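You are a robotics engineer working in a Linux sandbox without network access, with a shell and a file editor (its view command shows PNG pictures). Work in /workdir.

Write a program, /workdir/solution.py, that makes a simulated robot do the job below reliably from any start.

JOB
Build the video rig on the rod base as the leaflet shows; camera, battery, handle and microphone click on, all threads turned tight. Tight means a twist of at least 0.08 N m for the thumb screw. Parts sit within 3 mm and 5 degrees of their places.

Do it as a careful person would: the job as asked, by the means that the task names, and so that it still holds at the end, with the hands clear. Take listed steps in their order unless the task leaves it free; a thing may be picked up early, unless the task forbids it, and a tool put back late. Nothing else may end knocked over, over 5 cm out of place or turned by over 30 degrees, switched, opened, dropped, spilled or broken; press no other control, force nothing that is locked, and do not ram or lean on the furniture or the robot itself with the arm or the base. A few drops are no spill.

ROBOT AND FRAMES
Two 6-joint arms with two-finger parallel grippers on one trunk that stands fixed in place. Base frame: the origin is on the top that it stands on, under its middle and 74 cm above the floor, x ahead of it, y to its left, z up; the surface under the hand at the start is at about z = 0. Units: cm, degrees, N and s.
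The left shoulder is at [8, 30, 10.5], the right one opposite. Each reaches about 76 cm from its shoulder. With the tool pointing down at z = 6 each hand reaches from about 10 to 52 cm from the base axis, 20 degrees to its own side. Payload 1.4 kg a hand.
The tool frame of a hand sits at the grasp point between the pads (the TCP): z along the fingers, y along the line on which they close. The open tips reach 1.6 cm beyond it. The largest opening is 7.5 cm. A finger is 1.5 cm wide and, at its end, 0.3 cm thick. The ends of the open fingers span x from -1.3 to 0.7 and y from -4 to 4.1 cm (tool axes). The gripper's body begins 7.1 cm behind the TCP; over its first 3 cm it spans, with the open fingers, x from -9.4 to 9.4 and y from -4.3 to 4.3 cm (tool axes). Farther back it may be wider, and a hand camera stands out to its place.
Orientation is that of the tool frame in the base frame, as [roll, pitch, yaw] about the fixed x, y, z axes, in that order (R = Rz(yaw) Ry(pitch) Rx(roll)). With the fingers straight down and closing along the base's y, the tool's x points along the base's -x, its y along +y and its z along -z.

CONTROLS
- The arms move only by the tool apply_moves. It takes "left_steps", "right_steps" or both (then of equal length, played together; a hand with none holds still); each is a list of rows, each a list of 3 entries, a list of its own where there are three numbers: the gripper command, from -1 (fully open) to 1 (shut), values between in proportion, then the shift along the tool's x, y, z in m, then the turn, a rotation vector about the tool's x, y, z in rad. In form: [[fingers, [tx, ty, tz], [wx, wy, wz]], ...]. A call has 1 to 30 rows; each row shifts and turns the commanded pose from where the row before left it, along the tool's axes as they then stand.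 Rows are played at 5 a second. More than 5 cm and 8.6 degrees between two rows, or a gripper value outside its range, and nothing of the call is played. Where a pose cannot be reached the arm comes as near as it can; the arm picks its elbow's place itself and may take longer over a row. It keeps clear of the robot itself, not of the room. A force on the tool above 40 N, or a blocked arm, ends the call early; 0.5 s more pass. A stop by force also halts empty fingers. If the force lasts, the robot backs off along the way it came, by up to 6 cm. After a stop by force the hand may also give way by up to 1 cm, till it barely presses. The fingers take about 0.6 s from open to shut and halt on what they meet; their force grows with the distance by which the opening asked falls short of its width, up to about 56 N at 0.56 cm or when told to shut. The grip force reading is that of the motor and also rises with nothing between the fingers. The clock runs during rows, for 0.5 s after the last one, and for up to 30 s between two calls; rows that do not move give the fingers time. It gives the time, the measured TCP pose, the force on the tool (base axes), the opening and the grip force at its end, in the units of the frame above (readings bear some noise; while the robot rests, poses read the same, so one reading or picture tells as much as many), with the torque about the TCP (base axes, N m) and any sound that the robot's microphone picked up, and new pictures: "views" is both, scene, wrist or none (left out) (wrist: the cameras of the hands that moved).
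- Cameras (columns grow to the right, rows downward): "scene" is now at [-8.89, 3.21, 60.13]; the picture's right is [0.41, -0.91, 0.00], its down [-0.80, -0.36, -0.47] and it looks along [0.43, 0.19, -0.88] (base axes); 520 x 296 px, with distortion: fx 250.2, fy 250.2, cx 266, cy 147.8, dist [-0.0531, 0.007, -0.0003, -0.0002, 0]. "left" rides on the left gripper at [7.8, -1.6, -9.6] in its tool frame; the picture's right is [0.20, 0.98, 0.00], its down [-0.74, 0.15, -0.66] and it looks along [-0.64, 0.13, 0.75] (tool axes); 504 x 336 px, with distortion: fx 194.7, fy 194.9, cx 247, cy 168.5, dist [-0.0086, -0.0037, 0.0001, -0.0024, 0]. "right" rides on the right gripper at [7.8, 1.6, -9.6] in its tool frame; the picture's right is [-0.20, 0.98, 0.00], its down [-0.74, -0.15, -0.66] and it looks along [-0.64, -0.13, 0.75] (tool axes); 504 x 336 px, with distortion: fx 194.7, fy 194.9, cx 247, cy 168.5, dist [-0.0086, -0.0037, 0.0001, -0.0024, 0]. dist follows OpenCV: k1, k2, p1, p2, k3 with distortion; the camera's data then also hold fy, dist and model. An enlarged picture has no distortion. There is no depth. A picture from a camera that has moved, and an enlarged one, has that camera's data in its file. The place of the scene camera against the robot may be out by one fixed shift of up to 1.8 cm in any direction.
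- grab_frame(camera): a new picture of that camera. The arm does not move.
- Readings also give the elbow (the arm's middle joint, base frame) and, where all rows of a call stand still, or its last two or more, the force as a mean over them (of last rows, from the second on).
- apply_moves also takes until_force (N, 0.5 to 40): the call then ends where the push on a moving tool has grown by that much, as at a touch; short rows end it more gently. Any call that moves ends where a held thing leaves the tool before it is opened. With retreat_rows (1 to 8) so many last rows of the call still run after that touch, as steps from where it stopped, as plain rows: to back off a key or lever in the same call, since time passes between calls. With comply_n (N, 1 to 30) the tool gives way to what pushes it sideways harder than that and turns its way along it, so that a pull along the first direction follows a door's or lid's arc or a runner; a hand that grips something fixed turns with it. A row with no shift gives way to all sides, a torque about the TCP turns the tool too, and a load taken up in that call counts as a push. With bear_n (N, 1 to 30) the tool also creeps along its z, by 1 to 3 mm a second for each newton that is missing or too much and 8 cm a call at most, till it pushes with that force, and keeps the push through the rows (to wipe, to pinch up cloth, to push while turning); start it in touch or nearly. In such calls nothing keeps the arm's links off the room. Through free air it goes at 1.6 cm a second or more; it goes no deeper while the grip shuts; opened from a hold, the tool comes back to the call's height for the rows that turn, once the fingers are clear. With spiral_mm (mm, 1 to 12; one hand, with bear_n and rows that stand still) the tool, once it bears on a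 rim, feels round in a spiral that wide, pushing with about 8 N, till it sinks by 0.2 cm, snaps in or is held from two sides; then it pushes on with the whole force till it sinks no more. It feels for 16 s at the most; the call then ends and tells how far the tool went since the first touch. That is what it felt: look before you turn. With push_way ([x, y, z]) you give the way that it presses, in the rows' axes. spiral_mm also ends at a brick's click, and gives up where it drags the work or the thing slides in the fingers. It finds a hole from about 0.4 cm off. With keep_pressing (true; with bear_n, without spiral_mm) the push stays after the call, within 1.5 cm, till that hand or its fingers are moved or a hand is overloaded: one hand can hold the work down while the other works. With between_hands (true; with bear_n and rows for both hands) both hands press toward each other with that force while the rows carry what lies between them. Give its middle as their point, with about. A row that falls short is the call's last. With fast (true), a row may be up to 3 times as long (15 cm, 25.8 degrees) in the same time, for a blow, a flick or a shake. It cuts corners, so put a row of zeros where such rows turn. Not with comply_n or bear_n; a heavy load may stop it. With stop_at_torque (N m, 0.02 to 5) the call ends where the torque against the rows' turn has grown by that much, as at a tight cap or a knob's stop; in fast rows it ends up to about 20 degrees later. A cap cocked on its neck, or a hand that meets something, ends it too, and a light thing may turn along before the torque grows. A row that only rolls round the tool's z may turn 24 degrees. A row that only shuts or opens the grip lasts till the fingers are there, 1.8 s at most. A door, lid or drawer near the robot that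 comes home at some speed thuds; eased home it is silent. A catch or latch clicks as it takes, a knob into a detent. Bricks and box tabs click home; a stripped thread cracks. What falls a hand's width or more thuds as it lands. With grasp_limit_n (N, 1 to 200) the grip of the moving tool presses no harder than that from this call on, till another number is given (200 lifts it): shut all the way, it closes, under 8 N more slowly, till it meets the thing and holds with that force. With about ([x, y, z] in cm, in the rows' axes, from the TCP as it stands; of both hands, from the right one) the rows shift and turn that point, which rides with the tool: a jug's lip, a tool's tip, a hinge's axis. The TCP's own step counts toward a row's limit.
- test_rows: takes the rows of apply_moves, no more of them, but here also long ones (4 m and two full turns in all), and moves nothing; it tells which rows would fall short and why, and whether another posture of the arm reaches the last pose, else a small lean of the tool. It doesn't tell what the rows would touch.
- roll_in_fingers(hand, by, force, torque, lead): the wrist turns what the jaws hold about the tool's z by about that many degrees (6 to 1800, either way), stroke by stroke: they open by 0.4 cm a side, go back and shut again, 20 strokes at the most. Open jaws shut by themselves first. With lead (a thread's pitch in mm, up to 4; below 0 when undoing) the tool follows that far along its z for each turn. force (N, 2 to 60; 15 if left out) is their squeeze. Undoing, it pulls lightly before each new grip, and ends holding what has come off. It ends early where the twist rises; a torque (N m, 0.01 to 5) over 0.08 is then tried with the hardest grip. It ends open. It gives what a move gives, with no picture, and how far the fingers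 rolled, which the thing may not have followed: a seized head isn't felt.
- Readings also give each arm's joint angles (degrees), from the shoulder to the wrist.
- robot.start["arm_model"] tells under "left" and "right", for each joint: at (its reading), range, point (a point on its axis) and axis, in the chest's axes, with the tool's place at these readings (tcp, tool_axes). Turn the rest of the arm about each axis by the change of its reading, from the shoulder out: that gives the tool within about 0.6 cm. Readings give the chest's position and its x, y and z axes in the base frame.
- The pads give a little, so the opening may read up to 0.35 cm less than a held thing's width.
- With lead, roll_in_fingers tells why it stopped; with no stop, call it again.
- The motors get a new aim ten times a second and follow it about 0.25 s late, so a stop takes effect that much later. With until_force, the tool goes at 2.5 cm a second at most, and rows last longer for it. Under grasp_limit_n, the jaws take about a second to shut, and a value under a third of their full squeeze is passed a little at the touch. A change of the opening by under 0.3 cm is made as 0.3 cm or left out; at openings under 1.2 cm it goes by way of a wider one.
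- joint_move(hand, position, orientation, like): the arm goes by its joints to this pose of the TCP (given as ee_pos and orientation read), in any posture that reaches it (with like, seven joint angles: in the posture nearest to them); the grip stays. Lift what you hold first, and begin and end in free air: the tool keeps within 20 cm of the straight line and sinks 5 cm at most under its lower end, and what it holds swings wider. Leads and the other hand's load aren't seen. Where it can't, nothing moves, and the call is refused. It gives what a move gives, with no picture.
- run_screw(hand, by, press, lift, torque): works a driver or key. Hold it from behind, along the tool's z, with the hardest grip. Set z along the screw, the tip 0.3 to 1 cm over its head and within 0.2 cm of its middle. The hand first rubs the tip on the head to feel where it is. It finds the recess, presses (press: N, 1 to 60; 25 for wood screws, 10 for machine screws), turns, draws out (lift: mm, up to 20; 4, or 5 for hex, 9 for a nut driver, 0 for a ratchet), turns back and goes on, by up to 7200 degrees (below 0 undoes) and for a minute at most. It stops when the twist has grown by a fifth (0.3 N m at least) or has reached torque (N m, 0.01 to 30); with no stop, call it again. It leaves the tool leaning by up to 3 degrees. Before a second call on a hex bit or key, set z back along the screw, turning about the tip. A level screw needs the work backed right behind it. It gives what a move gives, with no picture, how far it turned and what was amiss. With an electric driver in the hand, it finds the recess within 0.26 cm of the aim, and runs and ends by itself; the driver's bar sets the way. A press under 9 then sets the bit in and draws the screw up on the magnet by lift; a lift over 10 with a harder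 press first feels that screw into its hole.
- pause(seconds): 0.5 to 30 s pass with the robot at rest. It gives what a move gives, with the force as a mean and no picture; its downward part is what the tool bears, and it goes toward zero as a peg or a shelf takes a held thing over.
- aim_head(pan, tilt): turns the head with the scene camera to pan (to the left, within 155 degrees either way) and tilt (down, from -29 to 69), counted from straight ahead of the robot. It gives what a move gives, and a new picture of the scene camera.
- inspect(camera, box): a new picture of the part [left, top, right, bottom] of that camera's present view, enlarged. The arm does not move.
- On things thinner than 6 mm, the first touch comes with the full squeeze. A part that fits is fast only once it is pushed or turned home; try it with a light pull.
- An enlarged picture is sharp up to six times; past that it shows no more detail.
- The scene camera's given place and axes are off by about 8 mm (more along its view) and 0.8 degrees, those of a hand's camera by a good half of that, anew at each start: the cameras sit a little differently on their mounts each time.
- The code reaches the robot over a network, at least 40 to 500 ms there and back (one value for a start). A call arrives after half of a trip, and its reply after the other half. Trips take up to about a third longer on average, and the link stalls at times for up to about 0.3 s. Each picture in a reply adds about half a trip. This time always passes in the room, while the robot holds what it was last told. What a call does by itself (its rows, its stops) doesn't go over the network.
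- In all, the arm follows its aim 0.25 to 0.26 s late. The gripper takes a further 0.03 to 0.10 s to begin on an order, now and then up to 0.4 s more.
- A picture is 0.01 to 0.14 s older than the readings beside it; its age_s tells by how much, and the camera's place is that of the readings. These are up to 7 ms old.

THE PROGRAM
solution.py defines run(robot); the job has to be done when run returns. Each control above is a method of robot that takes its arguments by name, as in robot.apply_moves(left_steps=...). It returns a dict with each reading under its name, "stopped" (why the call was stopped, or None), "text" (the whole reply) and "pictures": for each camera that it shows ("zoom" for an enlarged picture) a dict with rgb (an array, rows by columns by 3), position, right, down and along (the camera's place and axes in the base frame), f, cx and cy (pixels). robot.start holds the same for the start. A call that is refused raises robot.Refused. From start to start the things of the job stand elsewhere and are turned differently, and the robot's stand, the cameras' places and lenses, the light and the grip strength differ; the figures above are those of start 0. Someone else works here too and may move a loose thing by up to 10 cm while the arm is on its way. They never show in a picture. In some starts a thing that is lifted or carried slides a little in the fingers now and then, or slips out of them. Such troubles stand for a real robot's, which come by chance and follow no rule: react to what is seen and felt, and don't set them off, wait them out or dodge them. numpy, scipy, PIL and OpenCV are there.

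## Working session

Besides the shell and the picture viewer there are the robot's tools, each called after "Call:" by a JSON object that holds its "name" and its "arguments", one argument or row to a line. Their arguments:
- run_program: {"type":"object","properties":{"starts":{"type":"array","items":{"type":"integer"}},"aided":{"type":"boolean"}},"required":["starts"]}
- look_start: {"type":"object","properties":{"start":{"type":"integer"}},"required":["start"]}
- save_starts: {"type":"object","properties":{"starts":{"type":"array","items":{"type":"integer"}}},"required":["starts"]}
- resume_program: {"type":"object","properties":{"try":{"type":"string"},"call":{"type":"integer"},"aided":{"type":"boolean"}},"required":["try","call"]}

Start 0 reads:
t: 0.0
left_ee_pos: [39.5, 29.72, 12.18]
left_orientation: [180.0, -1.2, -179.9]
left_contact_force: [0.2, -1.2, 0.0]
left_wrist_torque: [0.01, 0.02, 0.0]
left_grip_width: 7.49
left_grip_force: 0.1
left_joint angles: [0.4, 25.1, 0.0, 74.7, 81.3, 89.9, 0.5]
left_elbow: [19.18, 29.89, 34.41]
right_ee_pos: [39.63, -29.67, 12.39]
right_orientation: [179.8, -1.3, 179.9]
right_contact_force: [0.1, 0.3, 0.9]
right_wrist_torque: [-0.03, 0.01, -0.03]
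right_grip_width: 7.49
right_grip_force: 0.1
right_joint angles: [0.4, 25.7, 0.0, 73.5, 82.1, 89.8, 0.5]
right_elbow: [19.41, -29.9, 34.3]
chest position: [0.0, -0.02, 10.5]
chest axes: [[1.0, 0.0, 0.0], [0.0, 1.0, 0.0], [0.0, 0.0, 1.0]]
head pan, tilt: [24.3, 61.8]
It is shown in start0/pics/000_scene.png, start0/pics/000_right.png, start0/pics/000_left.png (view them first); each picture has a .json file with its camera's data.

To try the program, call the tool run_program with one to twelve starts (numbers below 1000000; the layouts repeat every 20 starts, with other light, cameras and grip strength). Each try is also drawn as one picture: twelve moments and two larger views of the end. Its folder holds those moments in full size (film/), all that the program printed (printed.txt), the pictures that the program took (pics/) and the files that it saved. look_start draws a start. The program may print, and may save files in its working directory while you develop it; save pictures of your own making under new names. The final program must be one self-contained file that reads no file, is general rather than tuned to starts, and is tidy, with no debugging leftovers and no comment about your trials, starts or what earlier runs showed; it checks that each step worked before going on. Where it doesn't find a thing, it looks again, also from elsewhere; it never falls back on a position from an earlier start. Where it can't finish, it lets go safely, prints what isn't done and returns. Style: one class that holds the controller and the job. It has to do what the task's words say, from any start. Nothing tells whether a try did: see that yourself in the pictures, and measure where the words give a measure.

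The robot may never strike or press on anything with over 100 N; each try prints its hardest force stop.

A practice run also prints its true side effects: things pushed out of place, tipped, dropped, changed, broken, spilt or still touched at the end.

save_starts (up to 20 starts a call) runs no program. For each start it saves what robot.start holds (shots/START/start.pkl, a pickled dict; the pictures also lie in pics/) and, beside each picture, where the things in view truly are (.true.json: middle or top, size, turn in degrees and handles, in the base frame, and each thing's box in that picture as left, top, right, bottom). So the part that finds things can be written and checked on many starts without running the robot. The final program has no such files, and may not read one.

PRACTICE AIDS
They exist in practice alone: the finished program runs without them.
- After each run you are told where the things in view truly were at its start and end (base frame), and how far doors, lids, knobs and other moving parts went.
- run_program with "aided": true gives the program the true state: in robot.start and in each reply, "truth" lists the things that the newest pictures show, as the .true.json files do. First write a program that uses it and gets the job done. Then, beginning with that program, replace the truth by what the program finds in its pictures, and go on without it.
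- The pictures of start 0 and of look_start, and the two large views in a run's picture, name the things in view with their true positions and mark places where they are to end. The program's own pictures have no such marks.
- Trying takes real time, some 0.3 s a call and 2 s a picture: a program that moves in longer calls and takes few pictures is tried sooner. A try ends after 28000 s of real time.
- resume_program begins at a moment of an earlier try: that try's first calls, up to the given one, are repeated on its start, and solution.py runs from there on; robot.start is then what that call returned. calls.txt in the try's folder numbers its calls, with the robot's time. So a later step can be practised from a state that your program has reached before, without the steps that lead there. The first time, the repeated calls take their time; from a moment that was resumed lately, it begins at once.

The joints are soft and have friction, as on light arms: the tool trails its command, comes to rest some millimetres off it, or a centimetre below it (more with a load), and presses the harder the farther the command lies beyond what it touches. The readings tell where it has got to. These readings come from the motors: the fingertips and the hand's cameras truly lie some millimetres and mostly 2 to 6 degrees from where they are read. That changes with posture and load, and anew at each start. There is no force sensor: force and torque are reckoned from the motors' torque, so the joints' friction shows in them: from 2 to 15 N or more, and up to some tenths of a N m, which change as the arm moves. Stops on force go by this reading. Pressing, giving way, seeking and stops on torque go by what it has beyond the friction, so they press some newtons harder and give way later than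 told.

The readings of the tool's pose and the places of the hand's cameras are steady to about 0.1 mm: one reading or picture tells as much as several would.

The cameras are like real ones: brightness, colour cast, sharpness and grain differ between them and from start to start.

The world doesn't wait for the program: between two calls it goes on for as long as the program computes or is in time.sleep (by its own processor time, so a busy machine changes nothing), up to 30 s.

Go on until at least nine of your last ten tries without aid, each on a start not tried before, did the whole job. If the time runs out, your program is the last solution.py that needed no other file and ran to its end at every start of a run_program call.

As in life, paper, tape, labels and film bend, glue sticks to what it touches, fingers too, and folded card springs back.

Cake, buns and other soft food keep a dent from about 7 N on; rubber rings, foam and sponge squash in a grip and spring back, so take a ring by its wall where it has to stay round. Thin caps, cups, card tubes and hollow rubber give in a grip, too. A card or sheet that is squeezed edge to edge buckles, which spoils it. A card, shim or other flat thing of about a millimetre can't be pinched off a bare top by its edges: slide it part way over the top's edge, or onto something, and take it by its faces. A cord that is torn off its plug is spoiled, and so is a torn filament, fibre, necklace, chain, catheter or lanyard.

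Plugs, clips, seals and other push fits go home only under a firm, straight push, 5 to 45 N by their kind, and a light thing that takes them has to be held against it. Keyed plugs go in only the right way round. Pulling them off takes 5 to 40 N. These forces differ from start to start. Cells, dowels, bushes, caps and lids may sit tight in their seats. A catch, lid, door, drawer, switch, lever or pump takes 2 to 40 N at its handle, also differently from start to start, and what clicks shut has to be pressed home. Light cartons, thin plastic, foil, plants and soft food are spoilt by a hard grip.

```bash
cd /workdir; ls -laR . | head -50; cat start0/pics/*.json; nproc; free -g; python3 -c "import cv2, scipy, numpy; print(cv2.__version__, scipy.__version__, numpy.__version__)"
```

```text
.:
total 16
drwxr-xr-x  4 agent agent 4096 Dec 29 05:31 .
drwxr-xr-x 22 root  root  4096 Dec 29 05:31 ..
drwxr-xr-x  2 agent agent 4096 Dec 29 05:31 pics
drwxr-xr-x  3 agent agent 4096 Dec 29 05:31 start0

./pics:
total 8
drwxr-xr-x 2 agent agent 4096 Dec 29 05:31 .
drwxr-xr-x 4 agent agent 4096 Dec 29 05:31 ..

./start0:
total 12
drwxr-xr-x 3 agent agent 4096 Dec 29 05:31 .
drwxr-xr-x 4 agent agent 4096 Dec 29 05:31 ..
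drwxr-xr-x 2 agent agent 4096 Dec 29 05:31 pics

./start0/pics:
total 764
drwxr-xr-x 2 agent agent   4096 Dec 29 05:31 .
drwxr-xr-x 3 agent agent   4096 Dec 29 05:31 ..
-rw-r--r-- 1 agent agent    272 Jan  1  1970 000_left.json
-rw-r--r-- 1 agent agent 247769 Jan  1  1970 000_left.png
-rw-r--r-- 1 agent agent    277 Jan  1  1970 000_right.json
-rw-r--r-- 1 agent agent 264583 Jan  1  1970 000_right.png
-rw-r--r-- 1 agent agent    273 Jan  1  1970 000_scene.json
-rw-r--r-- 1 agent agent 241913 Jan  1  1970 000_scene.png
{"position": [31.83, 28.12, 21.92], "right": [-0.2041, 0.979, 0.0027], "down": [0.7518, 0.1549, 0.641], "along": [0.627, 0.1328, -0.7676], "f": 194.7, "cx": 247.0, "cy": 168.5, "fy": 194.9, "dist": [-0.0086, -0.0037, 0.0001, -0.0024, 0], "model": "radial", "age_s": 0.038}{"position": [31.99, -28.09, 22.32], "right": [0.2049, 0.9788, -0.0016], "down": [0.7535, -0.1567, 0.6386], "along": [0.6248, -0.132, -0.7696], "f": 194.7, "cx": 247.0, "cy": 168.5, "fy": 194.9, "dist": [-0.0086, -0.0037, 0.0001, -0.0024, 0], "model": "radial", "age_s": 0.034}{"position": [-8.89, 3.21, 60.13], "right": [0.4115, -0.9114, 0.0], "down": [-0.8034, -0.3627, -0.4721], "along": [0.4303, 0.1943, -0.8815], "f": 250.2, "cx": 266.0, "cy": 147.8, "fy": 250.2, "dist": [-0.0531, 0.007, -0.0003, -0.0002, 0], "model": "radial", "age_s": 0.047}2
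               total        used        free      shared  buff/cache   available
Mem:               3           0           3           0           0           3
Swap:              0           0           0
4.12.0 1.16.1 2.3.5
```

View /workdir/start0/pics/000_scene.png

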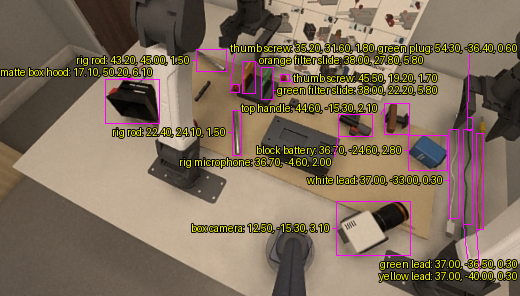

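View /workdir/start0/pics/000_right.png

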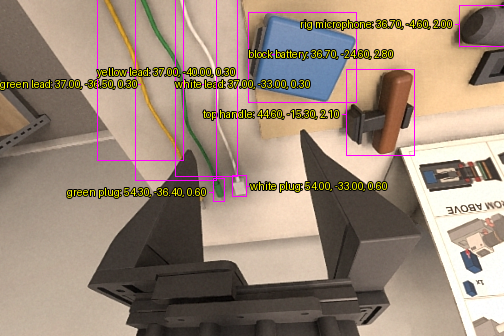

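View /workdir/start0/pics/000_left.png

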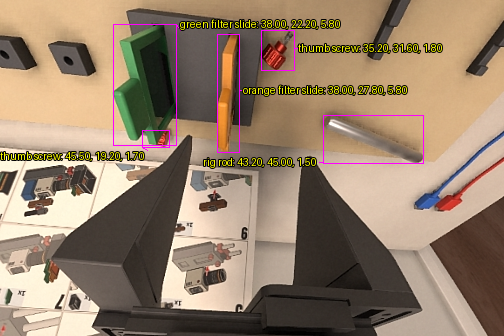

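Call:
{"name": "save_starts", "arguments": {
  "starts": [0,1,2,3,4,5,6,7,8,9,10,11,12,13,14,15,16,17,18,19]
}}

```text
shots/0: start.pkl, pics/000_scene.true.json, pics/000_right.true.json, pics/000_left.true.json
shots/1: start.pkl, pics/000_scene.true.json, pics/000_right.true.json, pics/000_left.true.json
shots/2: start.pkl, pics/000_scene.true.json, pics/000_right.true.json, pics/000_left.true.json
shots/3: start.pkl, pics/000_scene.true.json, pics/000_right.true.json, pics/000_left.true.json
shots/4: start.pkl, pics/000_scene.true.json, pics/000_right.true.json, pics/000_left.true.json
shots/5: start.pkl, pics/000_scene.true.json, pics/000_right.true.json, pics/000_left.true.json
shots/6: start.pkl, pics/000_scene.true.json, pics/000_right.true.json, pics/000_left.true.json
shots/7: start.pkl, pics/000_scene.true.json, pics/000_right.true.json, pics/000_left.true.json
shots/8: start.pkl, pics/000_scene.true.json, pics/000_right.true.json, pics/000_left.true.json
shots/9: start.pkl, pics/000_scene.true.json, pics/000_right.true.json, pics/000_left.true.json
shots/10: start.pkl, pics/000_scene.true.json, pics/000_right.true.json, pics/000_left.true.json
shots/11: start.pkl, pics/000_scene.true.json, pics/000_right.true.json, pics/000_left.true.json
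shots/12: start.pkl, pics/000_scene.true.json, pics/000_right.true.json, pics/000_left.true.json
shots/13: start.pkl, pics/000_scene.true.json, pics/000_right.true.json, pics/000_left.true.json
shots/14: start.pkl, pics/000_scene.true.json, pics/000_right.true.json, pics/000_left.true.json
shots/15: start.pkl, pics/000_scene.true.json, pics/000_right.true.json, pics/000_left.true.json
shots/16: start.pkl, pics/000_scene.true.json, pics/000_right.true.json, pics/000_left.true.json
shots/17: start.pkl, pics/000_scene.true.json, pics/000_right.true.json, pics/000_left.true.json
shots/18: start.pkl, pics/000_scene.true.json, pics/000_right.true.json, pics/000_left.true.json
shots/19: start.pkl, pics/000_scene.true.json, pics/000_right.true.json, pics/000_left.true.json
```

Call:
{"name": "look_start", "arguments": {
  "start": 1
}}

```text
t: 0.0
left_ee_pos: [39.71, 29.65, 11.71]
left_orientation: [-179.7, -0.8, -180.0]
left_contact_force: [0.0, 0.4, -0.2]
left_wrist_torque: [-0.04, -0.03, 0.01]
left_grip_width: 7.49
left_grip_force: 0.1
left_joint angles: [0.4, 25.2, 0.0, 75.7, 79.9, 89.7, 0.4]
left_elbow: [19.19, 29.91, 34.38]
right_ee_pos: [39.65, -29.68, 12.22]
right_orientation: [179.8, -1.5, 179.8]
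right_contact_force: [0.2, 0.0, 0.0]
right_wrist_torque: [0.02, 0.0, 0.0]
right_grip_width: 7.49
right_grip_force: 0.0
right_joint angles: [0.4, 25.8, 0.0, 73.7, 81.9, 89.8, 0.6]
right_elbow: [19.5, -29.92, 34.31]
chest position: [0.01, -0.0, 10.51]
chest axes: [[1.0, 0.0, 0.0], [0.0, 1.0, 0.0], [0.0, 0.0, 1.0]]
head pan, tilt: [28.0, 61.5]
pictures: runs/002_start1/pics/000_scene.png, runs/002_start1/pics/000_right.png, runs/002_start1/pics/000_left.png
```

```bash
cd /workdir; cat shots/0/pics/000_scene.true.json | python3 -m json.tool --compact | head -c 9000; echo; python3 -c "
import pickle
d=pickle.load(open('shots/0/start.pkl','rb'))
for k,v in d.items():
    if k=='pictures':
        for c,p in v.items(): print(c,{a:(b.shape if hasattr(b,'shape') and a=='rgb' else b) for a,b in p.items()})
    else: print(k,':',v)
"
```

```text
{"time_s":0.0,"things":[{"name":"rig rod","centre":[22.4,24.1,1.5],"size":[14.0,1.5,1.5],"yaw":30.0,"tilt":0,"foot_top_z":[0.8,2.3],"box":[232,110,241,155]},{"name":"rig rod","centre":[43.2,45.0,1.5],"size":[14.0,1.5,1.5],"yaw":75.0,"tilt":0,"foot_top_z":[0.8,2.3],"box":[196,49,226,71]},{"name":"matte box hood","centre":[17.1,50.2,6.1],"size":[6.4,10.8,10.6],"yaw":13.0,"tilt":0,"foot_top_z":[0.8,11.4],"box":[105,79,159,123]},{"name":"orange filter slide","centre":[38.0,27.8,5.8],"size":[0.6,7.0,9.4],"yaw":-90.0,"tilt":0,"foot_top_z":[1.1,10.5],"box":[242,61,255,93]},{"name":"green filter slide","centre":[38.0,22.2,5.8],"size":[0.6,7.0,9.4],"yaw":-90.0,"tilt":0,"foot_top_z":[1.1,10.5],"box":[261,67,273,99]},{"name":"thumb screw","centre":[35.2,31.6,1.8],"size":[1.9,1.9,2.8],"yaw":60.0,"tilt":90,"foot_top_z":[0.7,2.8],"box":[230,84,239,92]},{"name":"thumb screw","centre":[45.5,19.2,1.7],"size":[1.9,1.9,2.8],"yaw":169.0,"tilt":90,"foot_top_z":[0.6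,2.9],"box":[280,74,289,81]},{"name":"box camera","centre":[12.5,-15.3,3.1],"size":[15.0,5.6,7.8],"yaw":138.0,"tilt":90,"foot_top_z":[0.0,6.2],"box":[336,201,410,255]},{"name":"block battery","centre":[36.7,-24.6,2.8],"size":[4.0,5.2,7.6],"yaw":-144.0,"tilt":90,"foot_top_z":[0.8,4.8],"box":[408,135,447,170]},{"name":"top handle","centre":[44.6,-15.3,2.1],"size":[9.6,2.6,6.0],"yaw":-174.0,"tilt":91,"foot_top_z":[0.7,3.4],"box":[384,103,409,134]},{"name":"rig microphone","centre":[36.7,-4.6,2.0],"size":[9.2,2.7,4.4],"yaw":79.0,"tilt":82,"foot_top_z":[0.4,3.7],"box":[338,114,372,136]},{"name":"white lead","centre":[37.0,-33.0,0.3],"corners":[[22.1,-33.0,0.6],[22.1,-33.0,0.6],[51.9,-33.0,0.6],[51.9,-33.0,0.6]],"top_z":0.6,"box":[449,129,458,218]},{"name":"green lead","centre":[37.0,-36.5,0.3],"corners":[[22.1,-36.4,0.6],[22.1,-36.4,0.6],[51.9,-36.4,0.6],[51.9,-36.4,0.6]],"top_z":0.6,"box":[463,129,472,224]},{"name":"yellow lead","centre":[37.0,-40.0,0.3],"corners":[[22.1,-40.1,0.7],[22.1,-40.1,0.7],[51.9,-40.1,0.7],[51.9,-40.1,0.7]],"top_z":0.7,"box":[476,133,483,229]},{"name":"white plug","centre":[54.0,-33.0,0.6],"size":[1.7,1.1,4.7],"yaw":-90.0,"tilt":90,"foot_top_z":[0.0,1.1]},{"name":"green plug","centre":[54.3,-36.4,0.6],"size":[1.2,1.2,5.2],"yaw":-90.0,"tilt":90,"foot_top_z":[-0.1,1.3],"box":[467,117,472,130]}]}

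stopped : None
text : t: 0.0
left_ee_pos: [39.5, 29.72, 12.18]
left_orientation: [180.0, -1.2, -179.9]
left_contact_force: [0.2, -1.2, 0.0]
left_wrist_torque: [0.01, 0.02, 0.0]
left_grip_width: 7.49
left_grip_force: 0.1
left_joint angles: [0.4, 25.1, 0.0, 74.7, 81.3, 89.9, 0.5]
left_elbow: [19.18, 29.89, 34.41]
right_ee_pos: [39.63, -29.67, 12.39]
right_orientation: [179.8, -1.3, 179.9]
right_contact_force: [0.1, 0.3, 0.9]
right_wrist_torque: [-0.03, 0.01, -0.03]
right_grip_width: 7.49
right_grip_force: 0.1
right_joint angles: [0.4, 25.7, 0.0, 73.5, 82.1, 89.8, 0.5]
right_elbow: [19.41, -29.9, 34.3]
chest position: [0.0, -0.02, 10.5]
chest axes: [[1.0, 0.0, 0.0], [0.0, 1.0, 0.0], [0.0, 0.0, 1.0]]
head pan, tilt: [24.3, 61.8]
t : 0.0
left_ee_pos : [39.5, 29.72, 12.18]
left_orientation : [180.0, -1.2, -179.9]
left_contact_force : [0.2, -1.2, 0.0]
left_wrist_torque : [0.01, 0.02, 0.0]
left_grip_width : 7.49
left_grip_force : 0.1
left_joint angles : [0.4, 25.1, 0.0, 74.7, 81.3, 89.9, 0.5]
left_elbow : [19.18, 29.89, 34.41]
right_ee_pos : [39.63, -29.67, 12.39]
right_orientation : [179.8, -1.3, 179.9]
right_contact_force : [0.1, 0.3, 0.9]
right_wrist_torque : [-0.03, 0.01, -0.03]
right_grip_width : 7.49
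right_grip_force : 0.1
right_joint angles : [0.4, 25.7, 0.0, 73.5, 82.1, 89.8, 0.5]
right_elbow : [19.41, -29.9, 34.3]
chest position : [0.0, -0.02, 10.5]
chest axes : [[1.0, 0.0, 0.0], [0.0, 1.0, 0.0], [0.0, 0.0, 1.0]]
head pan, tilt : [24.3, 61.8]
scene {'position': array([-8.89,  3.21, 60.13]), 'right': array([ 0.4115, -0.9114,  0.    ]), 'down': array([-0.8034, -0.3627, -0.4721]), 'along': array([ 0.4303,  0.1943, -0.8815]), 'f': 250.2, 'cx': 266.0, 'cy': 147.8, 'fy': 250.2, 'dist': array([-0.0531,  0.007 , -0.0003, -0.0002,  0.    ]), 'model': 'radial', 'age_s': 0.047, 'rgb': (296, 520, 3)}
right {'position': array([ 31.99, -28.09,  22.32]), 'right': array([ 0.2049,  0.9788, -0.0016]), 'down': array([ 0.7535, -0.1567,  0.6386]), 'along': array([ 0.6248, -0.132 , -0.7696]), 'f': 194.7, 'cx': 247.0, 'cy': 168.5, 'fy': 194.9, 'dist': array([-0.0086, -0.0037,  0.0001, -0.0024,  0.    ]), 'model': 'radial', 'age_s': 0.034, 'rgb': (336, 504, 3)}
left {'position': array([31.83, 28.12, 21.92]), 'right': array([-0.2041,  0.979 ,  0.0027]), 'down': array([0.7518, 0.1549, 0.641 ]), 'along': array([ 0.627 ,  0.1328, -0.7676]), 'f': 194.7, 'cx': 247.0, 'cy': 168.5, 'fy': 194.9, 'dist': array([-0.0086, -0.0037,  0.0001, -0.0024,  0.    ]), 'model': 'radial', 'age_s': 0.038, 'rgb': (336, 504, 3)}
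arm_model : {'left': {'at': [0.37, 25.14, 0.0, 74.7, 81.32, 89.94, 0.46], 'range': [[-148.0, 173.0], [-88.0, 118.0], [0.0, 0.0], [2.0, 175.0], [-88.0, 88.0], [2.0, 178.0], [-118.0, 118.0]], 'point': [[6.0, 30.0, -4.09], [8.0, 29.98, 0.0], [8.0, 29.98, 0.0], [19.21, 29.91, 23.9], [44.38, 29.75, 25.63], [48.18, 29.73, 18.15], [44.16, 29.75, 14.7]], 'axis': [[0.0, 0.0, -1.0], [0.0064, 1.0, 0.0], [0.0, 0.0, 0.0], [0.0064, 1.0, 0.0], [0.0064, 1.0, 0.0], [0.9998, -0.0064, -0.0202], [0.0202, 0.0008, 0.9998]], 'slides': [False, False, False, False, False, False, False], 'tcp': [39.49, 29.73, 1.69], 'tool_axes': [[-0.9998, -0.0015, 0.0202], [-0.0016, 1.0, -0.0008], [-0.0202, -0.0008, -0.9998]]}, 'right': {'at': [0.4, 25.67, 0.0, 73.54, 82.1, 89.76, 0.48], 'range': [[-148.0, 173.0], [-88.0, 118.0], [0.0, 0.0], [2.0, 175.0], [-88.0, 88.0], [2.0, 178.0], [-118.0, 118.0]], 'point': [[6.0, -30.0, -4.09], [8.0, -29.98, 0.0], [8.0, -29.98, 0.0], [19.44, -29.9, 23.8], [44.58, -29.73, 25.8], [48.36, -29.71, 18.31], [44.33, -29.72, 14.87]], 'axis': [[0.0, 0.0, 1.0], [-0.007, 1.0, 0.0], [0.0, 0.0, 0.0], [-0.007, 1.0, 0.0], [-0.007, 1.0, 0.0], [-0.9997, -0.007, 0.0228], [-0.0228, 0.004, -0.9997]], 'slides': [False, False, False, False, False, False, False], 'tcp': [39.63, -29.66, 1.88], 'tool_axes': [[-0.9997, 0.0015, 0.0228], [0.0016, 1.0, 0.004], [-0.0228, 0.004, -0.9997]]}}
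```

View /workdir/runs/002_start1/pics/000_scene.png

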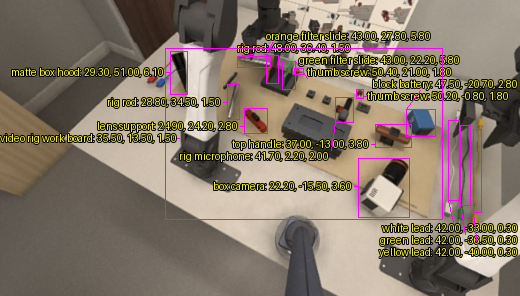

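```bash
cd /workdir; cat > solution.py <<'E'
import numpy as np
from PIL import Image
def run(robot):
    r=robot.aim_head(pan=10,tilt=35)
    print(r['text'])
    for box in ([130,60,390,208],[100,40,230,114],[230,40,360,114]):
        r=robot.inspect(camera='scene',box=box)
        print(r['text'], {k:(v.shape if k=='rgb' else v) for k,v in r['pictures']['zoom'].items()})
    r=robot.aim_head(pan=0,tilt=55)
    r=robot.aim_head(pan=45,tilt=50)
    r=robot.aim_head(pan=-35,tilt=50)
    print(r.get('truth'))
E
```

```text
(no output)
```

Call:
{"name": "run_program", "arguments": {
  "starts": [0],
  "aided": true
}}

```text
start 0: the program ran to its end; ended at 10 s after 7 calls; force stops 0; side effects: none; picture: runs/003_start0/film.png
truly, at the start (base frame, cm): rig rod middle [22.4, 24.1, 1.5], turned 30.0 degrees; rig rod middle [43.2, 45.0, 1.5], turned 75.0 degrees; matte box hood middle [17.1, 50.2, 6.1], turned 13.0 degrees; orange filter slide middle [38.0, 27.8, 5.8], turned -90.0 degrees; green filter slide middle [38.0, 22.2, 5.8], turned -90.0 degrees; thumb screw middle [35.2, 31.6, 1.8], turned 60.0 degrees; thumb screw middle [45.5, 19.2, 1.7], turned 169.0 degrees; box camera middle [12.5, -15.3, 3.1], turned 138.0 degrees; block battery middle [36.7, -24.6, 2.8], turned -144.0 degrees; top handle middle [44.6, -15.3, 2.1], turned -174.0 degrees; rig microphone middle [36.7, -4.6, 2.0], turned 79.0 degrees; white lead middle [37.0, -33.0, 0.3]; green lead middle [37.0, -36.5, 0.3]; yellow lead middle [37.0, -40.0, 0.3]; white plug middle [54.0, -33.0, 0.6], turned -90.0 degrees; green plug middle [54.3, -36.4, 0.6], turned -90.0 degrees
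truly, at the end (base frame, cm): rig rod middle [22.4, 24.1, 1.5], turned 30.0 degrees; rig rod middle [43.2, 45.0, 1.5], turned 75.0 degrees; orange filter slide middle [38.0, 27.8, 5.8], turned -90.0 degrees; green filter slide middle [38.0, 22.2, 5.8], turned -90.0 degrees; thumb screw middle [35.2, 31.6, 1.8], turned 60.0 degrees; thumb screw middle [45.5, 19.2, 1.7], turned 169.0 degrees; box camera middle [12.5, -15.3, 3.1], turned 138.0 degrees; block battery middle [36.7, -24.6, 2.8], turned -144.0 degrees; top handle middle [44.6, -15.3, 2.1], turned -174.0 degrees; rig microphone middle [36.7, -4.6, 2.0], turned 79.0 degrees; white lead middle [37.0, -33.0, 0.3]; green lead middle [37.0, -36.5, 0.3]; yellow lead middle [37.0, -40.0, 0.3]; white plug middle [54.0, -33.0, 0.6], turned -90.0 degrees; green plug middle [54.3, -36.4, 0.6], turned -90.0 degrees; video rig work board middle [30.5, 13.5, 1.5], turned -90.0 degrees
; it has an f, cx and cy of its own {'position': array([-5.02,  1.92, 64.66]), 'right': array([ 0.1723, -0.985 ,  0.    ]), 'down': array([-0.5643, -0.0987, -0.8197]), 'along': array([ 0.8074,  0.1412, -0.5728]), 'f': 974.4, 'cx': 144.6, 'cy': 427.0, 'age_s': 0.052, 'rgb': (295, 520, 3)}
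[{'name': 'rig rod', 'centre': [22.4, 24.1, 1.5], 'size': [14.0, 1.5, 1.5], 'yaw': 30.0, 'tilt': 0, 'foot_top_z': [0.8, 2.3]}, {'name': 'rig rod', 'centre': [43.2, 45.0, 1.5], 'size': [14.0, 1.5, 1.5], 'yaw': 75.0, 'tilt': 0, 'foot_top_z': [0.8, 2.3]}, {'name': 'orange filter slide', 'centre': [38.0, 27.8, 5.8], 'size': [0.6, 7.0, 9.4], 'yaw': -90.0, 'tilt': 0, 'foot_top_z': [1.1, 10.5]}, {'name': 'green filter slide', 'centre': [38.0, 22.2, 5.8], 'size': [0.6, 7.0, 9.4], 'yaw': -90.0, 'tilt': 0, 'foot_top_z': [1.1, 10.5]}, {'name': 'thumb screw', 'centre': [35.2, 31.6, 1.8], 'size': [1.9, 1.9, 2.8], 'yaw': 60.0, 'tilt': 90, 'foot_top_z': [0.7, 2.8]}, {'name': 'thumb screw', 'centre': [45.5, 19.2, 1.7], 'size': [1.9, 1.9, 2.8], 'yaw': 169.0, 'tilt': 90, 'foot_top_z': [0.6, 2.9]}, {'name': 'box camera', 'centre': [12.5, -15.3, 3.1], 'size': [15.0, 5.6, 7.8], 'yaw': 138.0, 'tilt': 90, 'foot_top_z': [0.0, 6.2]}, {'name': 'block battery', 'centre': [36.7, -24.6, 2.8], 'size': [4.0, 5.2, 7.6], 'yaw': -144.0, 'tilt': 90, 'foot_top_z': [0.8, 4.8]}, {'name': 'top handle', 'centre': [44.6, -15.3, 2.1], 'size': [9.6, 2.6, 6.0], 'yaw': -174.0, 'tilt': 91, 'foot_top_z': [0.7, 3.4]}, {'name': 'rig microphone', 'centre': [36.7, -4.6, 2.0], 'size': [9.2, 2.7, 4.4], 'yaw': 79.0, 'tilt': 82, 'foot_top_z': [0.4, 3.7]}, {'name': 'white lead', 'centre': [37.0, -33.0, 0.3], 'corners': [[22.1, -33.0, 0.6], [22.1, -33.0, 0.6], [51.9, -33.0, 0.6], [51.9, -33.0, 0.6]], 'top_z': 0.6}, {'name': 'green lead', 'centre': [37.0, -36.5, 0.3], 'corners': [[22.1, -36.4, 0.6], [22.1, -36.4, 0.6], [51.9, -36.4, 0.6], [51.9, -36.4, 0.6]], 'top_z': 0.6}, {'name': 'yellow lead', 'centre': [37.0, -40.0, 0.3], 'corners': [[22.1, -40.1, 0.7], [22.1, -40.1, 0.7], [51.9, -40.1, 0.7], [51.9, -40.1, 0.7]], 'top_z':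 0.7}, {'name': 'white plug', 'centre': [54.0, -33.0, 0.6], 'size': [1.7, 1.1, 4.7], 'yaw': -90.0, 'tilt': 90, 'foot_top_z': [0.0, 1.1]}, {'name': 'green plug', 'centre': [54.3, -36.4, 0.6], 'size': [1.2, 1.2, 5.2], 'yaw': -90.0, 'tilt': 90, 'foot_top_z': [-0.1, 1.3]}, {'name': 'video rig work board', 'centre': [30.5, 13.5, 1.5], 'size': [84.0, 31.0, 3.0], 'yaw': -90.0, 'tilt': 0, 'foot_top_z': [0.0, 3.0]}]
```

```bash
cd /workdir; ls -R runs/003_start0; cat runs/003_start0/calls.txt; head -c 3000 runs/003_start0/printed.txt
```

```text
runs/003_start0:
calls.txt
film
film.png
pics
printed.txt
solution.py

runs/003_start0/film:
00_0s.png
01_0s.png
02_2s.png
03_2s.png
04_5s.png
05_5s.png
06_7s.png
07_7s.png
08_10s.png
09_10s.png
10_10s.png
11_10s.png

runs/003_start0/pics:
000_left.json
000_left.png
000_right.json
000_right.png
000_scene.json
000_scene.png
001_scene.json
001_scene.png
002_zoom.json
002_zoom.png
003_zoom.json
003_zoom.png
004_zoom.json
004_zoom.png
005_scene.json
005_scene.png
006_scene.json
006_scene.png
007_scene.json
007_scene.png
1 1.5 s aim_head
2 2.0 s inspect
3 2.6 s inspect
4 3.2 s inspect
5 5.0 s aim_head
6 7.0 s aim_head
7 9.5 s aim_head
t: 1.5
left_ee_pos: [39.5, 29.71, 12.18]
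left_orientation: [180.0, -1.2, -179.9]
left_contact_force: [0.3, 0.0, -0.5]
left_wrist_torque: [0.0, 0.01, -0.01]
left_grip_width: 7.49
left_grip_force: 0.1
left_joint angles: [0.4, 25.1, 0.0, 74.7, 81.3, 89.9, 0.5]
left_elbow: [19.18, 29.89, 34.41]
right_ee_pos: [39.63, -29.65, 12.39]
right_orientation: [179.8, -1.3, 179.9]
right_contact_force: [-0.7, 0.2, -0.7]
right_wrist_torque: [0.01, 0.0, 0.02]
right_grip_width: 7.49
right_grip_force: 0.1
right_joint angles: [0.4, 25.7, 0.0, 73.5, 82.1, 89.8, 0.5]
right_elbow: [19.41, -29.9, 34.3]
chest position: [0.0, -0.02, 10.5]
chest axes: [[1.0, 0.0, 0.0], [0.0, 1.0, 0.0], [0.0, 0.0, 1.0]]
head pan, tilt: [9.9, 35.0]
1.96 times; it has an f, cx and cy of its own {'position': array([-5.02,  1.92, 64.66]), 'right': array([ 0.1723, -0.985 ,  0.    ]), 'down': array([-0.5643, -0.0987, -0.8197]), 'along': array([ 0.8074,  0.1412, -0.5728]), 'f': 489.2, 'cx': 272.2, 'cy': 175.2, 'age_s': 0.024, 'rgb': (295, 520, 3)}
3.81 times; it has an f, cx and cy of its own {'position': array([-5.02,  1.92, 64.66]), 'right': array([ 0.1723, -0.985 ,  0.    ]), 'down': array([-0.5643, -0.0987, -0.8197]), 'along': array([ 0.8074,  0.1412, -0.5728]), 'f': 954.3, 'cx': 655.6, 'cy': 424.2, 'age_s': 0.041, 'rgb': (295, 520, 3)}
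3.89 times; it has an f, cx and cy of its own {'position': array([-5.02,  1.92, 64.66]), 'right': array([ 0.1723, -0.985 ,  0.    ]), 'down': array([-0.5643, -0.0987, -0.8197]), 'along': array([ 0.8074,  0.1412, -0.5728]), 'f': 974.4, 'cx': 144.6, 'cy': 427.0, 'age_s': 0.052, 'rgb': (295, 520, 3)}
[{'name': 'rig rod', 'centre': [22.4, 24.1, 1.5], 'size': [14.0, 1.5, 1.5], 'yaw': 30.0, 'tilt': 0, 'foot_top_z': [0.8, 2.3]}, {'name': 'rig rod', 'centre': [43.2, 45.0, 1.5], 'size': [14.0, 1.5, 1.5], 'yaw': 75.0, 'tilt': 0, 'foot_top_z': [0.8, 2.3]}, {'name': 'orange filter slide', 'centre': [38.0, 27.8, 5.8], 'size': [0.6, 7.0, 9.4], 'yaw': -90.0, 'tilt': 0, 'foot_top_z': [1.1, 10.5]}, {'name': 'green filter slide', 'centre': [38.0, 22.2, 5.8], 'size': [0.6, 7.0, 9.4], 'yaw': -90.0, 'tilt': 0, 'foot_top_z': [1.1, 10.5]}, {'name': 'thumb screw', 'centre': [35.2, 31.6, 1.8], 'size': [1.9, 1.9, 2.8], 'yaw': 60.0, 'tilt': 90, 'foot_top_z': [0.7, 2.8]}, {'name': 'thumb screw', 'centre': [45.5, 19.2, 1.7], 'size': [1.9, 1.9, 2.8], 'yaw': 169.0, 'tilt': 90, 'foot_top_z': [0.6, 2.9]}, {'name': 'box camera', 'centre': [12.5, -15.3, 3.1], 'size': [15.0, 5.6, 7.8], 'yaw': 138.0, 'tilt': 90, 'foot_top_z': [0.0, 6.2]}, {'name': 'block battery', 'centre': [36.7, -24.6, 2.8], 'size': [4.0, 5.2, 7.6], 'yaw': -144.0, 'tilt': 90, 'foot_top_z': [0.8, 4.8]}, {'name': 'top handle', 'centre': [44.6, -15.3, 2.1], 'size': [9.6, 2.6, 6.0], 'yaw': -174.0, 'tilt': 91, 'foot_top_z': [0.7, 3.4]}, {'name': 'rig microphone', 'centre': [36.7, -4.6, 2.0], 'size': [9.2, 2.7, 4.4], 'yaw': 79.0, 'tilt': 82, 'foot_top_z': [0.4, 3.7]}, {'name': 'white lead', 'centre': [37.0, -33.0, 0.3], 'corners': [[22
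```

View /workdir/runs/003_start0/film.png

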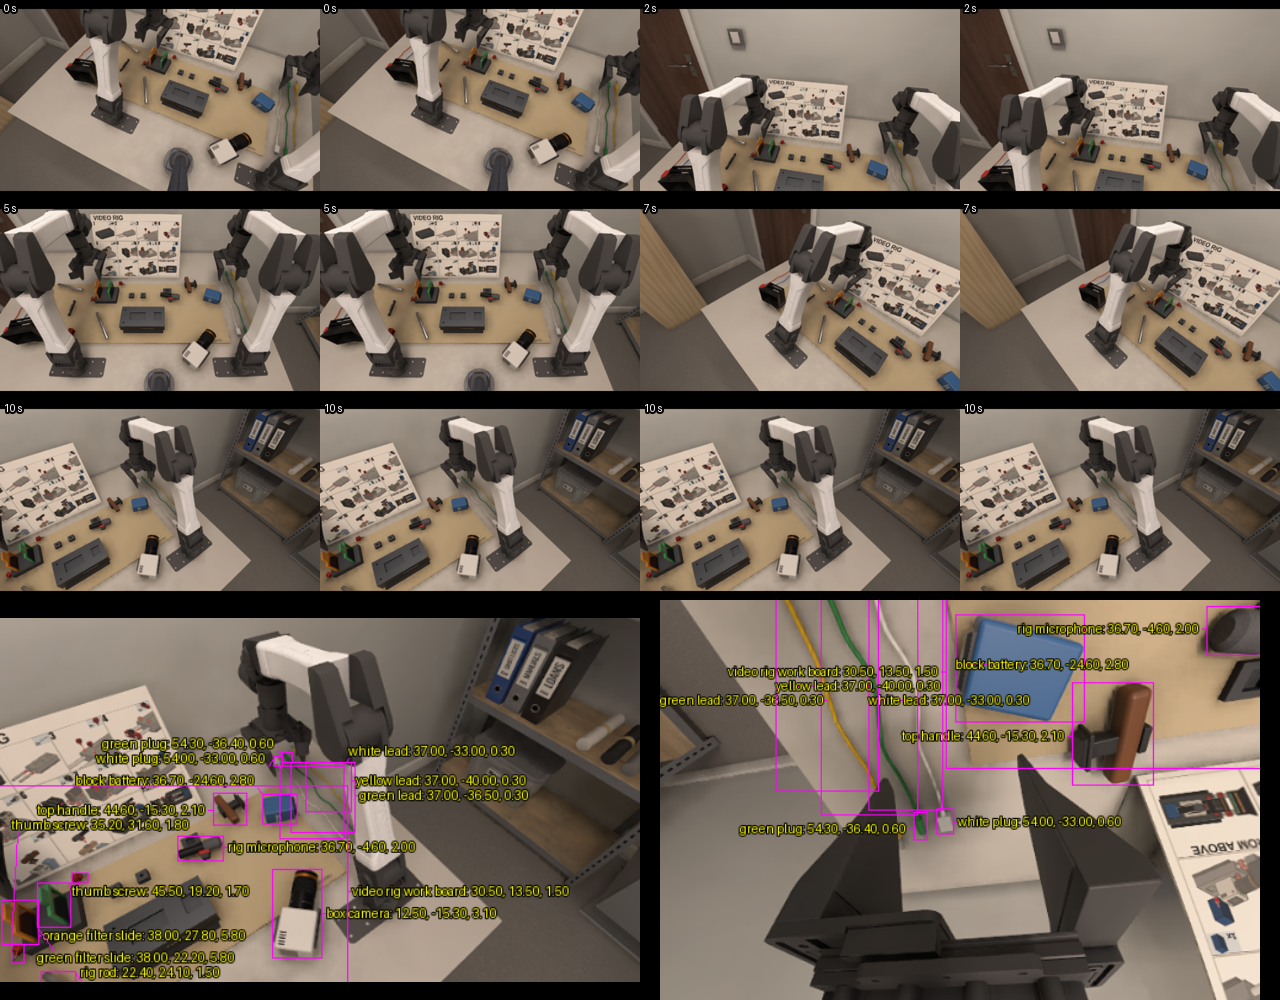

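```bash
cd /workdir; cat > solution.py <<'E'
import numpy as np
from PIL import Image
def run(robot):
    r=robot.joint_move(hand='left',position=[20,55,30],orientation=[180,0,-130])
    print(r['text'])
    r=robot.joint_move(hand='right',position=[20,-55,30],orientation=[180,0,130])
    r=robot.aim_head(pan=0,tilt=45)
    Image.fromarray(r['pictures']['scene']['rgb']).save('s.png')
    # tiles
    for j in range(4):
        for i in range(3):
            x0=110+i*75; y0=30+j*40
            r=robot.inspect(camera='scene',box=[x0,y0,x0+87,y0+50])
E
```

```text
(no output)
```

Call:
{"name": "run_program", "arguments": {
  "starts": [0],
  "aided": true
}}

```text
start 0: the program crashed; ended at 0 s after 1 calls; force stops 0; side effects: none; picture: runs/004_start0/film.png
truly, at the start (base frame, cm): rig rod middle [22.4, 24.1, 1.5], turned 30.0 degrees; rig rod middle [43.2, 45.0, 1.5], turned 75.0 degrees; matte box hood middle [17.1, 50.2, 6.1], turned 13.0 degrees; orange filter slide middle [38.0, 27.8, 5.8], turned -90.0 degrees; green filter slide middle [38.0, 22.2, 5.8], turned -90.0 degrees; thumb screw middle [35.2, 31.6, 1.8], turned 60.0 degrees; thumb screw middle [45.5, 19.2, 1.7], turned 169.0 degrees; box camera middle [12.5, -15.3, 3.1], turned 138.0 degrees; block battery middle [36.7, -24.6, 2.8], turned -144.0 degrees; top handle middle [44.6, -15.3, 2.1], turned -174.0 degrees; rig microphone middle [36.7, -4.6, 2.0], turned 79.0 degrees; white lead middle [37.0, -33.0, 0.3]; green lead middle [37.0, -36.5, 0.3]; yellow lead middle [37.0, -40.0, 0.3]; white plug middle [54.0, -33.0, 0.6], turned -90.0 degrees; green plug middle [54.3, -36.4, 0.6], turned -90.0 degrees
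truly, at the end (base frame, cm): rig rod middle [22.4, 24.1, 1.5], turned 30.0 degrees; rig rod middle [43.2, 45.0, 1.5], turned 75.0 degrees; matte box hood middle [17.1, 50.2, 6.1], turned 13.0 degrees; orange filter slide middle [38.0, 27.8, 5.8], turned -90.0 degrees; green filter slide middle [38.0, 22.2, 5.8], turned -90.0 degrees; thumb screw middle [35.2, 31.6, 1.8], turned 60.0 degrees; thumb screw middle [45.5, 19.2, 1.7], turned 169.0 degrees; box camera middle [12.5, -15.3, 3.1], turned 138.0 degrees; block battery middle [36.7, -24.6, 2.8], turned -144.0 degrees; top handle middle [44.6, -15.3, 2.1], turned -174.0 degrees; rig microphone middle [36.7, -4.6, 2.0], turned 79.0 degrees; white lead middle [37.0, -33.0, 0.3]; green lead middle [37.0, -36.5, 0.3]; yellow lead middle [37.0, -40.0, 0.3]; white plug middle [54.0, -33.0, 0.6], turned -90.0 degrees; green plug middle [54.3, -36.4, 0.6], turned -90.0 degrees
Traceback (most recent call last):
  File "solution.py", line 4, in run
    r=robot.joint_move(hand='left',position=[20,55,30],orientation=[180,0,-130])
Refused: it found no way there; nothing moved
```

```bash
cd /workdir; mkdir -p dev; cat > dev/kin.py <<'E'
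import numpy as np, pickle
from scipy.spatial.transform import Rotation as Rot
from scipy.optimize import least_squares
class Arm:
    def __init__(s,m,chest=(0,0,10.5)):
        s.at=np.array(m['at']);s.rng=np.array(m['range']);s.p=np.array(m['point'])+chest;s.ax=np.array(m['axis'])
        s.tcp=np.array(m['tcp'])+chest; s.R=np.array(m['tool_axes']).T
    def fk(s,q,links=False):
        R=np.eye(3);t=np.zeros(3);pts=[]
        for i in range(7):
            if i==2: continue
            pts.append(R@s.p[i]+t)
            a=s.ax[i]/np.linalg.norm(s.ax[i])
            Q=Rot.from_rotvec(a*np.radians(q[i]-s.at[i])).as_matrix()
            t=t+R@(s.p[i]-Q@s.p[i]);R=R@Q
        if links: return R@s.tcp+t,R@s.R,pts
        return R@s.tcp+t,R@s.R
    def ik(s,p,R,q0=None):
        idx=[0,1,3,4,5,6]
        q0=s.at.copy() if q0 is None else np.array(q0,float)
        def f(x):
            q=q0.copy();q[idx]=x
            a,B=s.fk(q)
            return np.r_[a-p,20*Rot.from_matrix(B@R.T).as_rotvec()]
        r=least_squares(f,np.clip(q0[idx],s.rng[idx,0]+.1,s.rng[idx,1]-.1),bounds=(s.rng[idx,0],s.rng[idx,1]))
        q=q0.copy();q[idx]=r.x
        return q,np.linalg.norm(r.fun)
def down(yaw,lean=0):
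    return Rot.from_euler('xyz',[180,lean,180+yaw],degrees=True).as_matrix()
d=pickle.load(open('/workdir/shots/0/start.pkl','rb'))
L=Arm(d['arm_model']['left']);Rr=Arm(d['arm_model']['right'])
if __name__=='__main__':
    np.set_printoptions(precision=1,suppress=True)
    for p,y in (([20,55,30],50),([20,55,20],50),([25,55,22],50),([39,30,20],0),([39,30,25],0),([30,0,10],0),([30,0,20],0),([30,0,25],0)):
        print(p,y,L.ik(np.array(p),down(y)))
E
python3 dev/kin.py
```

```text
[20, 55, 30] 50 (array([-59.1,   2.7,   0. ,  71.4,  88. ,  90.5,  -9.4]), np.float64(7.910517011716909))
[20, 55, 20] 50 (array([-59.3,  10.7,   0. ,  77.5,  88. ,  90.1,  -9.3]), np.float64(1.7061472956306731))
[25, 55, 22] 50 (array([-52.4,  13.9,   0. ,  70.6,  88. ,  90. ,  -2.4]), np.float64(3.2986260290242626))
[39, 30, 20] 0 (array([-0. , 18.8,  0. , 67.7, 88. , 90. , -0. ]), np.float64(2.404747098364063))
[39, 30, 25] 0 (array([-0. , 14.1,  0. , 65.8, 88. , 90. , -0. ]), np.float64(5.30147755806874))
[30, 0, 10] 0 (array([46.6, 32.3,  0. , 68.7, 79. , 90. , 46.6]), np.float64(1.6842614097939385e-14))
[30, 0, 20] 0 (array([46.2, 25.9,  0. , 58.7, 88. , 89.2, 46.8]), np.float64(3.1831673337131967))
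[30, 0, 25] 0 (array([46. , 21.2,  0. , 57.2, 88. , 88.6, 47. ]), np.float64(5.802561081331689))
```

```bash
cd /workdir; cat > solution.py <<'E'
import numpy as np
from PIL import Image
def run(robot):
    r=robot.joint_move(hand='left',position=[40,45,28],orientation=[180,25,-155])
    print(r['text'])
    r=robot.joint_move(hand='right',position=[40,-45,28],orientation=[180,25,155])
    print(r['text'])
    r=robot.aim_head(pan=0,tilt=45)
    Image.fromarray(r['pictures']['scene']['rgb']).save('s.png')
    # tiles
    for j in range(4):
        for i in range(2):
            x0=140+i*75; y0=40+j*32
            r=robot.inspect(camera='scene',box=[x0,y0,x0+87,y0+50])
E
python3 -c "
import sys; sys.path.insert(0,'dev')
from kin import *
for o in ([180,25,-155],[180,-25,-155]):
    R=Rot.from_euler('xyz',o,degrees=True).as_matrix(); print(R[:,2],L.ik(np.array([40,45,28]),R))
"
```

```text
[ 0.38302222  0.1786062  -0.90630779] (array([-23.70722452,  18.69266449,   0.        ,  46.8373436 ,
        88.        ,  90.53729995,   1.16271895]), np.float64(0.6364858342115198))
[-0.38302222 -0.1786062  -0.90630779] (array([-24.14217327,  20.26995437,   0.        ,  62.81910617,
        88.        ,  89.34813568,   1.1592672 ]), np.float64(14.74497531359569))
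```

Call:
{"name": "run_program", "arguments": {
  "starts": [0],
  "aided": true
}}

```text
start 0: the program crashed; ended at 0 s after 1 calls; force stops 0; side effects: none; picture: runs/005_start0/film.png
truly, at the start (base frame, cm): rig rod middle [22.4, 24.1, 1.5], turned 30.0 degrees; rig rod middle [43.2, 45.0, 1.5], turned 75.0 degrees; matte box hood middle [17.1, 50.2, 6.1], turned 13.0 degrees; orange filter slide middle [38.0, 27.8, 5.8], turned -90.0 degrees; green filter slide middle [38.0, 22.2, 5.8], turned -90.0 degrees; thumb screw middle [35.2, 31.6, 1.8], turned 60.0 degrees; thumb screw middle [45.5, 19.2, 1.7], turned 169.0 degrees; box camera middle [12.5, -15.3, 3.1], turned 138.0 degrees; block battery middle [36.7, -24.6, 2.8], turned -144.0 degrees; top handle middle [44.6, -15.3, 2.1], turned -174.0 degrees; rig microphone middle [36.7, -4.6, 2.0], turned 79.0 degrees; white lead middle [37.0, -33.0, 0.3]; green lead middle [37.0, -36.5, 0.3]; yellow lead middle [37.0, -40.0, 0.3]; white plug middle [54.0, -33.0, 0.6], turned -90.0 degrees; green plug middle [54.3, -36.4, 0.6], turned -90.0 degrees
truly, at the end (base frame, cm): rig rod middle [22.4, 24.1, 1.5], turned 30.0 degrees; rig rod middle [43.2, 45.0, 1.5], turned 75.0 degrees; matte box hood middle [17.1, 50.2, 6.1], turned 13.0 degrees; orange filter slide middle [38.0, 27.8, 5.8], turned -90.0 degrees; green filter slide middle [38.0, 22.2, 5.8], turned -90.0 degrees; thumb screw middle [35.2, 31.6, 1.8], turned 60.0 degrees; thumb screw middle [45.5, 19.2, 1.7], turned 169.0 degrees; box camera middle [12.5, -15.3, 3.1], turned 138.0 degrees; block battery middle [36.7, -24.6, 2.8], turned -144.0 degrees; top handle middle [44.6, -15.3, 2.1], turned -174.0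 degrees; rig microphone middle [36.7, -4.6, 2.0], turned 79.0 degrees; white lead middle [37.0, -33.0, 0.3]; green lead middle [37.0, -36.5, 0.3]; yellow lead middle [37.0, -40.0, 0.3]; white plug middle [54.0, -33.0, 0.6], turned -90.0 degrees; green plug middle [54.3, -36.4, 0.6], turned -90.0 degrees
Traceback (most recent call last):
  File "solution.py", line 4, in run
    r=robot.joint_move(hand='left',position=[40,45,28],orientation=[180,25,-155])
Refused: it found no way there; nothing moved
```

```bash
cd /workdir; sed -i 's/\[180,25,/[180,35,/' solution.py; cat solution.py
```

```text
import numpy as np
from PIL import Image
def run(robot):
    r=robot.joint_move(hand='left',position=[40,45,28],orientation=[180,35,-155])
    print(r['text'])
    r=robot.joint_move(hand='right',position=[40,-45,28],orientation=[180,35,155])
    print(r['text'])
    r=robot.aim_head(pan=0,tilt=45)
    Image.fromarray(r['pictures']['scene']['rgb']).save('s.png')
    # tiles
    for j in range(4):
        for i in range(2):
            x0=140+i*75; y0=40+j*32
            r=robot.inspect(camera='scene',box=[x0,y0,x0+87,y0+50])
```

Call:
{"name": "run_program", "arguments": {
  "starts": [0],
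  "aided": true
}}

```text
start 0: the program ran to its end; ended at 9 s after 11 calls; force stops 0; side effects: none; picture: runs/006_start0/film.png
truly, at the start (base frame, cm): rig rod middle [22.4, 24.1, 1.5], turned 30.0 degrees; rig rod middle [43.2, 45.0, 1.5], turned 75.0 degrees; matte box hood middle [17.1, 50.2, 6.1], turned 13.0 degrees; orange filter slide middle [38.0, 27.8, 5.8], turned -90.0 degrees; green filter slide middle [38.0, 22.2, 5.8], turned -90.0 degrees; thumb screw middle [35.2, 31.6, 1.8], turned 60.0 degrees; thumb screw middle [45.5, 19.2, 1.7], turned 169.0 degrees; box camera middle [12.5, -15.3, 3.1], turned 138.0 degrees; block battery middle [36.7, -24.6, 2.8], turned -144.0 degrees; top handle middle [44.6, -15.3, 2.1], turned -174.0 degrees; rig microphone middle [36.7, -4.6, 2.0], turned 79.0 degrees; white lead middle [37.0, -33.0, 0.3]; green lead middle [37.0, -36.5, 0.3]; yellow lead middle [37.0, -40.0, 0.3]; white plug middle [54.0, -33.0, 0.6], turned -90.0 degrees; green plug middle [54.3, -36.4, 0.6], turned -90.0 degrees
truly, at the end (base frame, cm): rig rod middle [22.4, 24.1, 1.5], turned 30.0 degrees; rig rod middle [43.2, 45.0, 1.5], turned 75.0 degrees; lens support middle [15.9, 36.5, 2.8], turned -101.0 degrees; matte box hood middle [17.1, 50.2, 6.1], turned 13.0 degrees; orange filter slide middle [38.0, 27.8, 5.8], turned -90.0 degrees; green filter slide middle [38.0, 22.2, 5.8], turned -90.0 degrees; thumb screw middle [35.2, 31.6, 1.8], turned 60.0 degrees; thumb screw middle [45.5, 19.2, 1.7], turned 169.0 degrees; box camera middle [12.5, -15.3, 3.1], turned 138.0 degrees; block battery middle [36.7, -24.6, 2.8], turned -144.0 degrees; top handle middle [44.6, -15.3, 2.1], turned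 -174.0 degrees; rig microphone middle [36.7, -4.6, 2.0], turned 79.0 degrees; yellow lead middle [37.0, -40.0, 0.3]; green lead middle [37.0, -36.5, 0.3]; white lead middle [37.0, -33.0, 0.3]; yellow plug middle [55.1, -40.1, 0.7], turned -90.0 degrees
t: 1.2
left_ee_pos: [40.14, 44.82, 28.29]
left_orientation: [-179.9, 35.6, -155.1]
left_contact_force: [-1.7, -1.9, -2.7]
left_wrist_torque: [0.02, -0.06, 0.05]
left_grip_width: 7.49
left_grip_force: 0.1
left_joint angles: [-23.2, 7.9, 0.0, 62.8, 73.6, 90.9, 1.3]
left_elbow: [11.21, 32.2, 36.71]
right_ee_pos: [39.63, -29.6, 12.38]
right_orientation: [179.8, -1.3, 180.0]
right_contact_force: [0.1, 0.3, -0.3]
right_wrist_torque: [0.0, -0.04, -0.01]
right_grip_width: 7.49
right_grip_force: 0.0
right_joint angles: [0.5, 25.7, 0.0, 73.5, 82.1, 89.8, 0.5]
right_elbow: [19.41, -29.9, 34.3]
chest position: [0.0, -0.02, 10.5]
chest axes: [[1.0, 0.0001, 0.0], [-0.0001, 1.0, 0.0], [0.0, 0.0, 1.0]]
head pan, tilt: [24.3, 61.8]
t: 2.5
left_ee_pos: [40.15, 44.99, 28.04]
left_orientation: [-180.0, 35.2, -155.0]
left_contact_force: [1.0, 0.0, 0.7]
left_wrist_torque: [-0.02, 0.0, -0.01]
left_grip_width: 7.49
left_grip_force: 0.1
left_joint angles: [-23.4, 8.2, 0.0, 63.0, 73.6, 90.9, 1.2]
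left_elbow: [11.29, 32.31, 36.61]
right_ee_pos: [40.08, -44.86, 28.27]
right_orientation: [-179.7, 35.6, 155.3]
right_contact_force: [0.1, 0.1, -0.1]
right_wrist_torque: [0.02, 0.03, 0.03]
right_grip_width: 7.49
right_grip_force: 0.1
right_joint angles: [-23.2, 7.8, 0.0, 63.0, 73.5, 91.2, 1.3]
right_elbow: [11.11, -32.2, 36.71]
chest position: [0.0, -0.02, 10.5]
chest axes: [[1.0, -0.0001, 0.0], [0.0001, 1.0, 0.0], [0.0, 0.0, 1.0]]
head pan, tilt: [24.3, 61.8]
```

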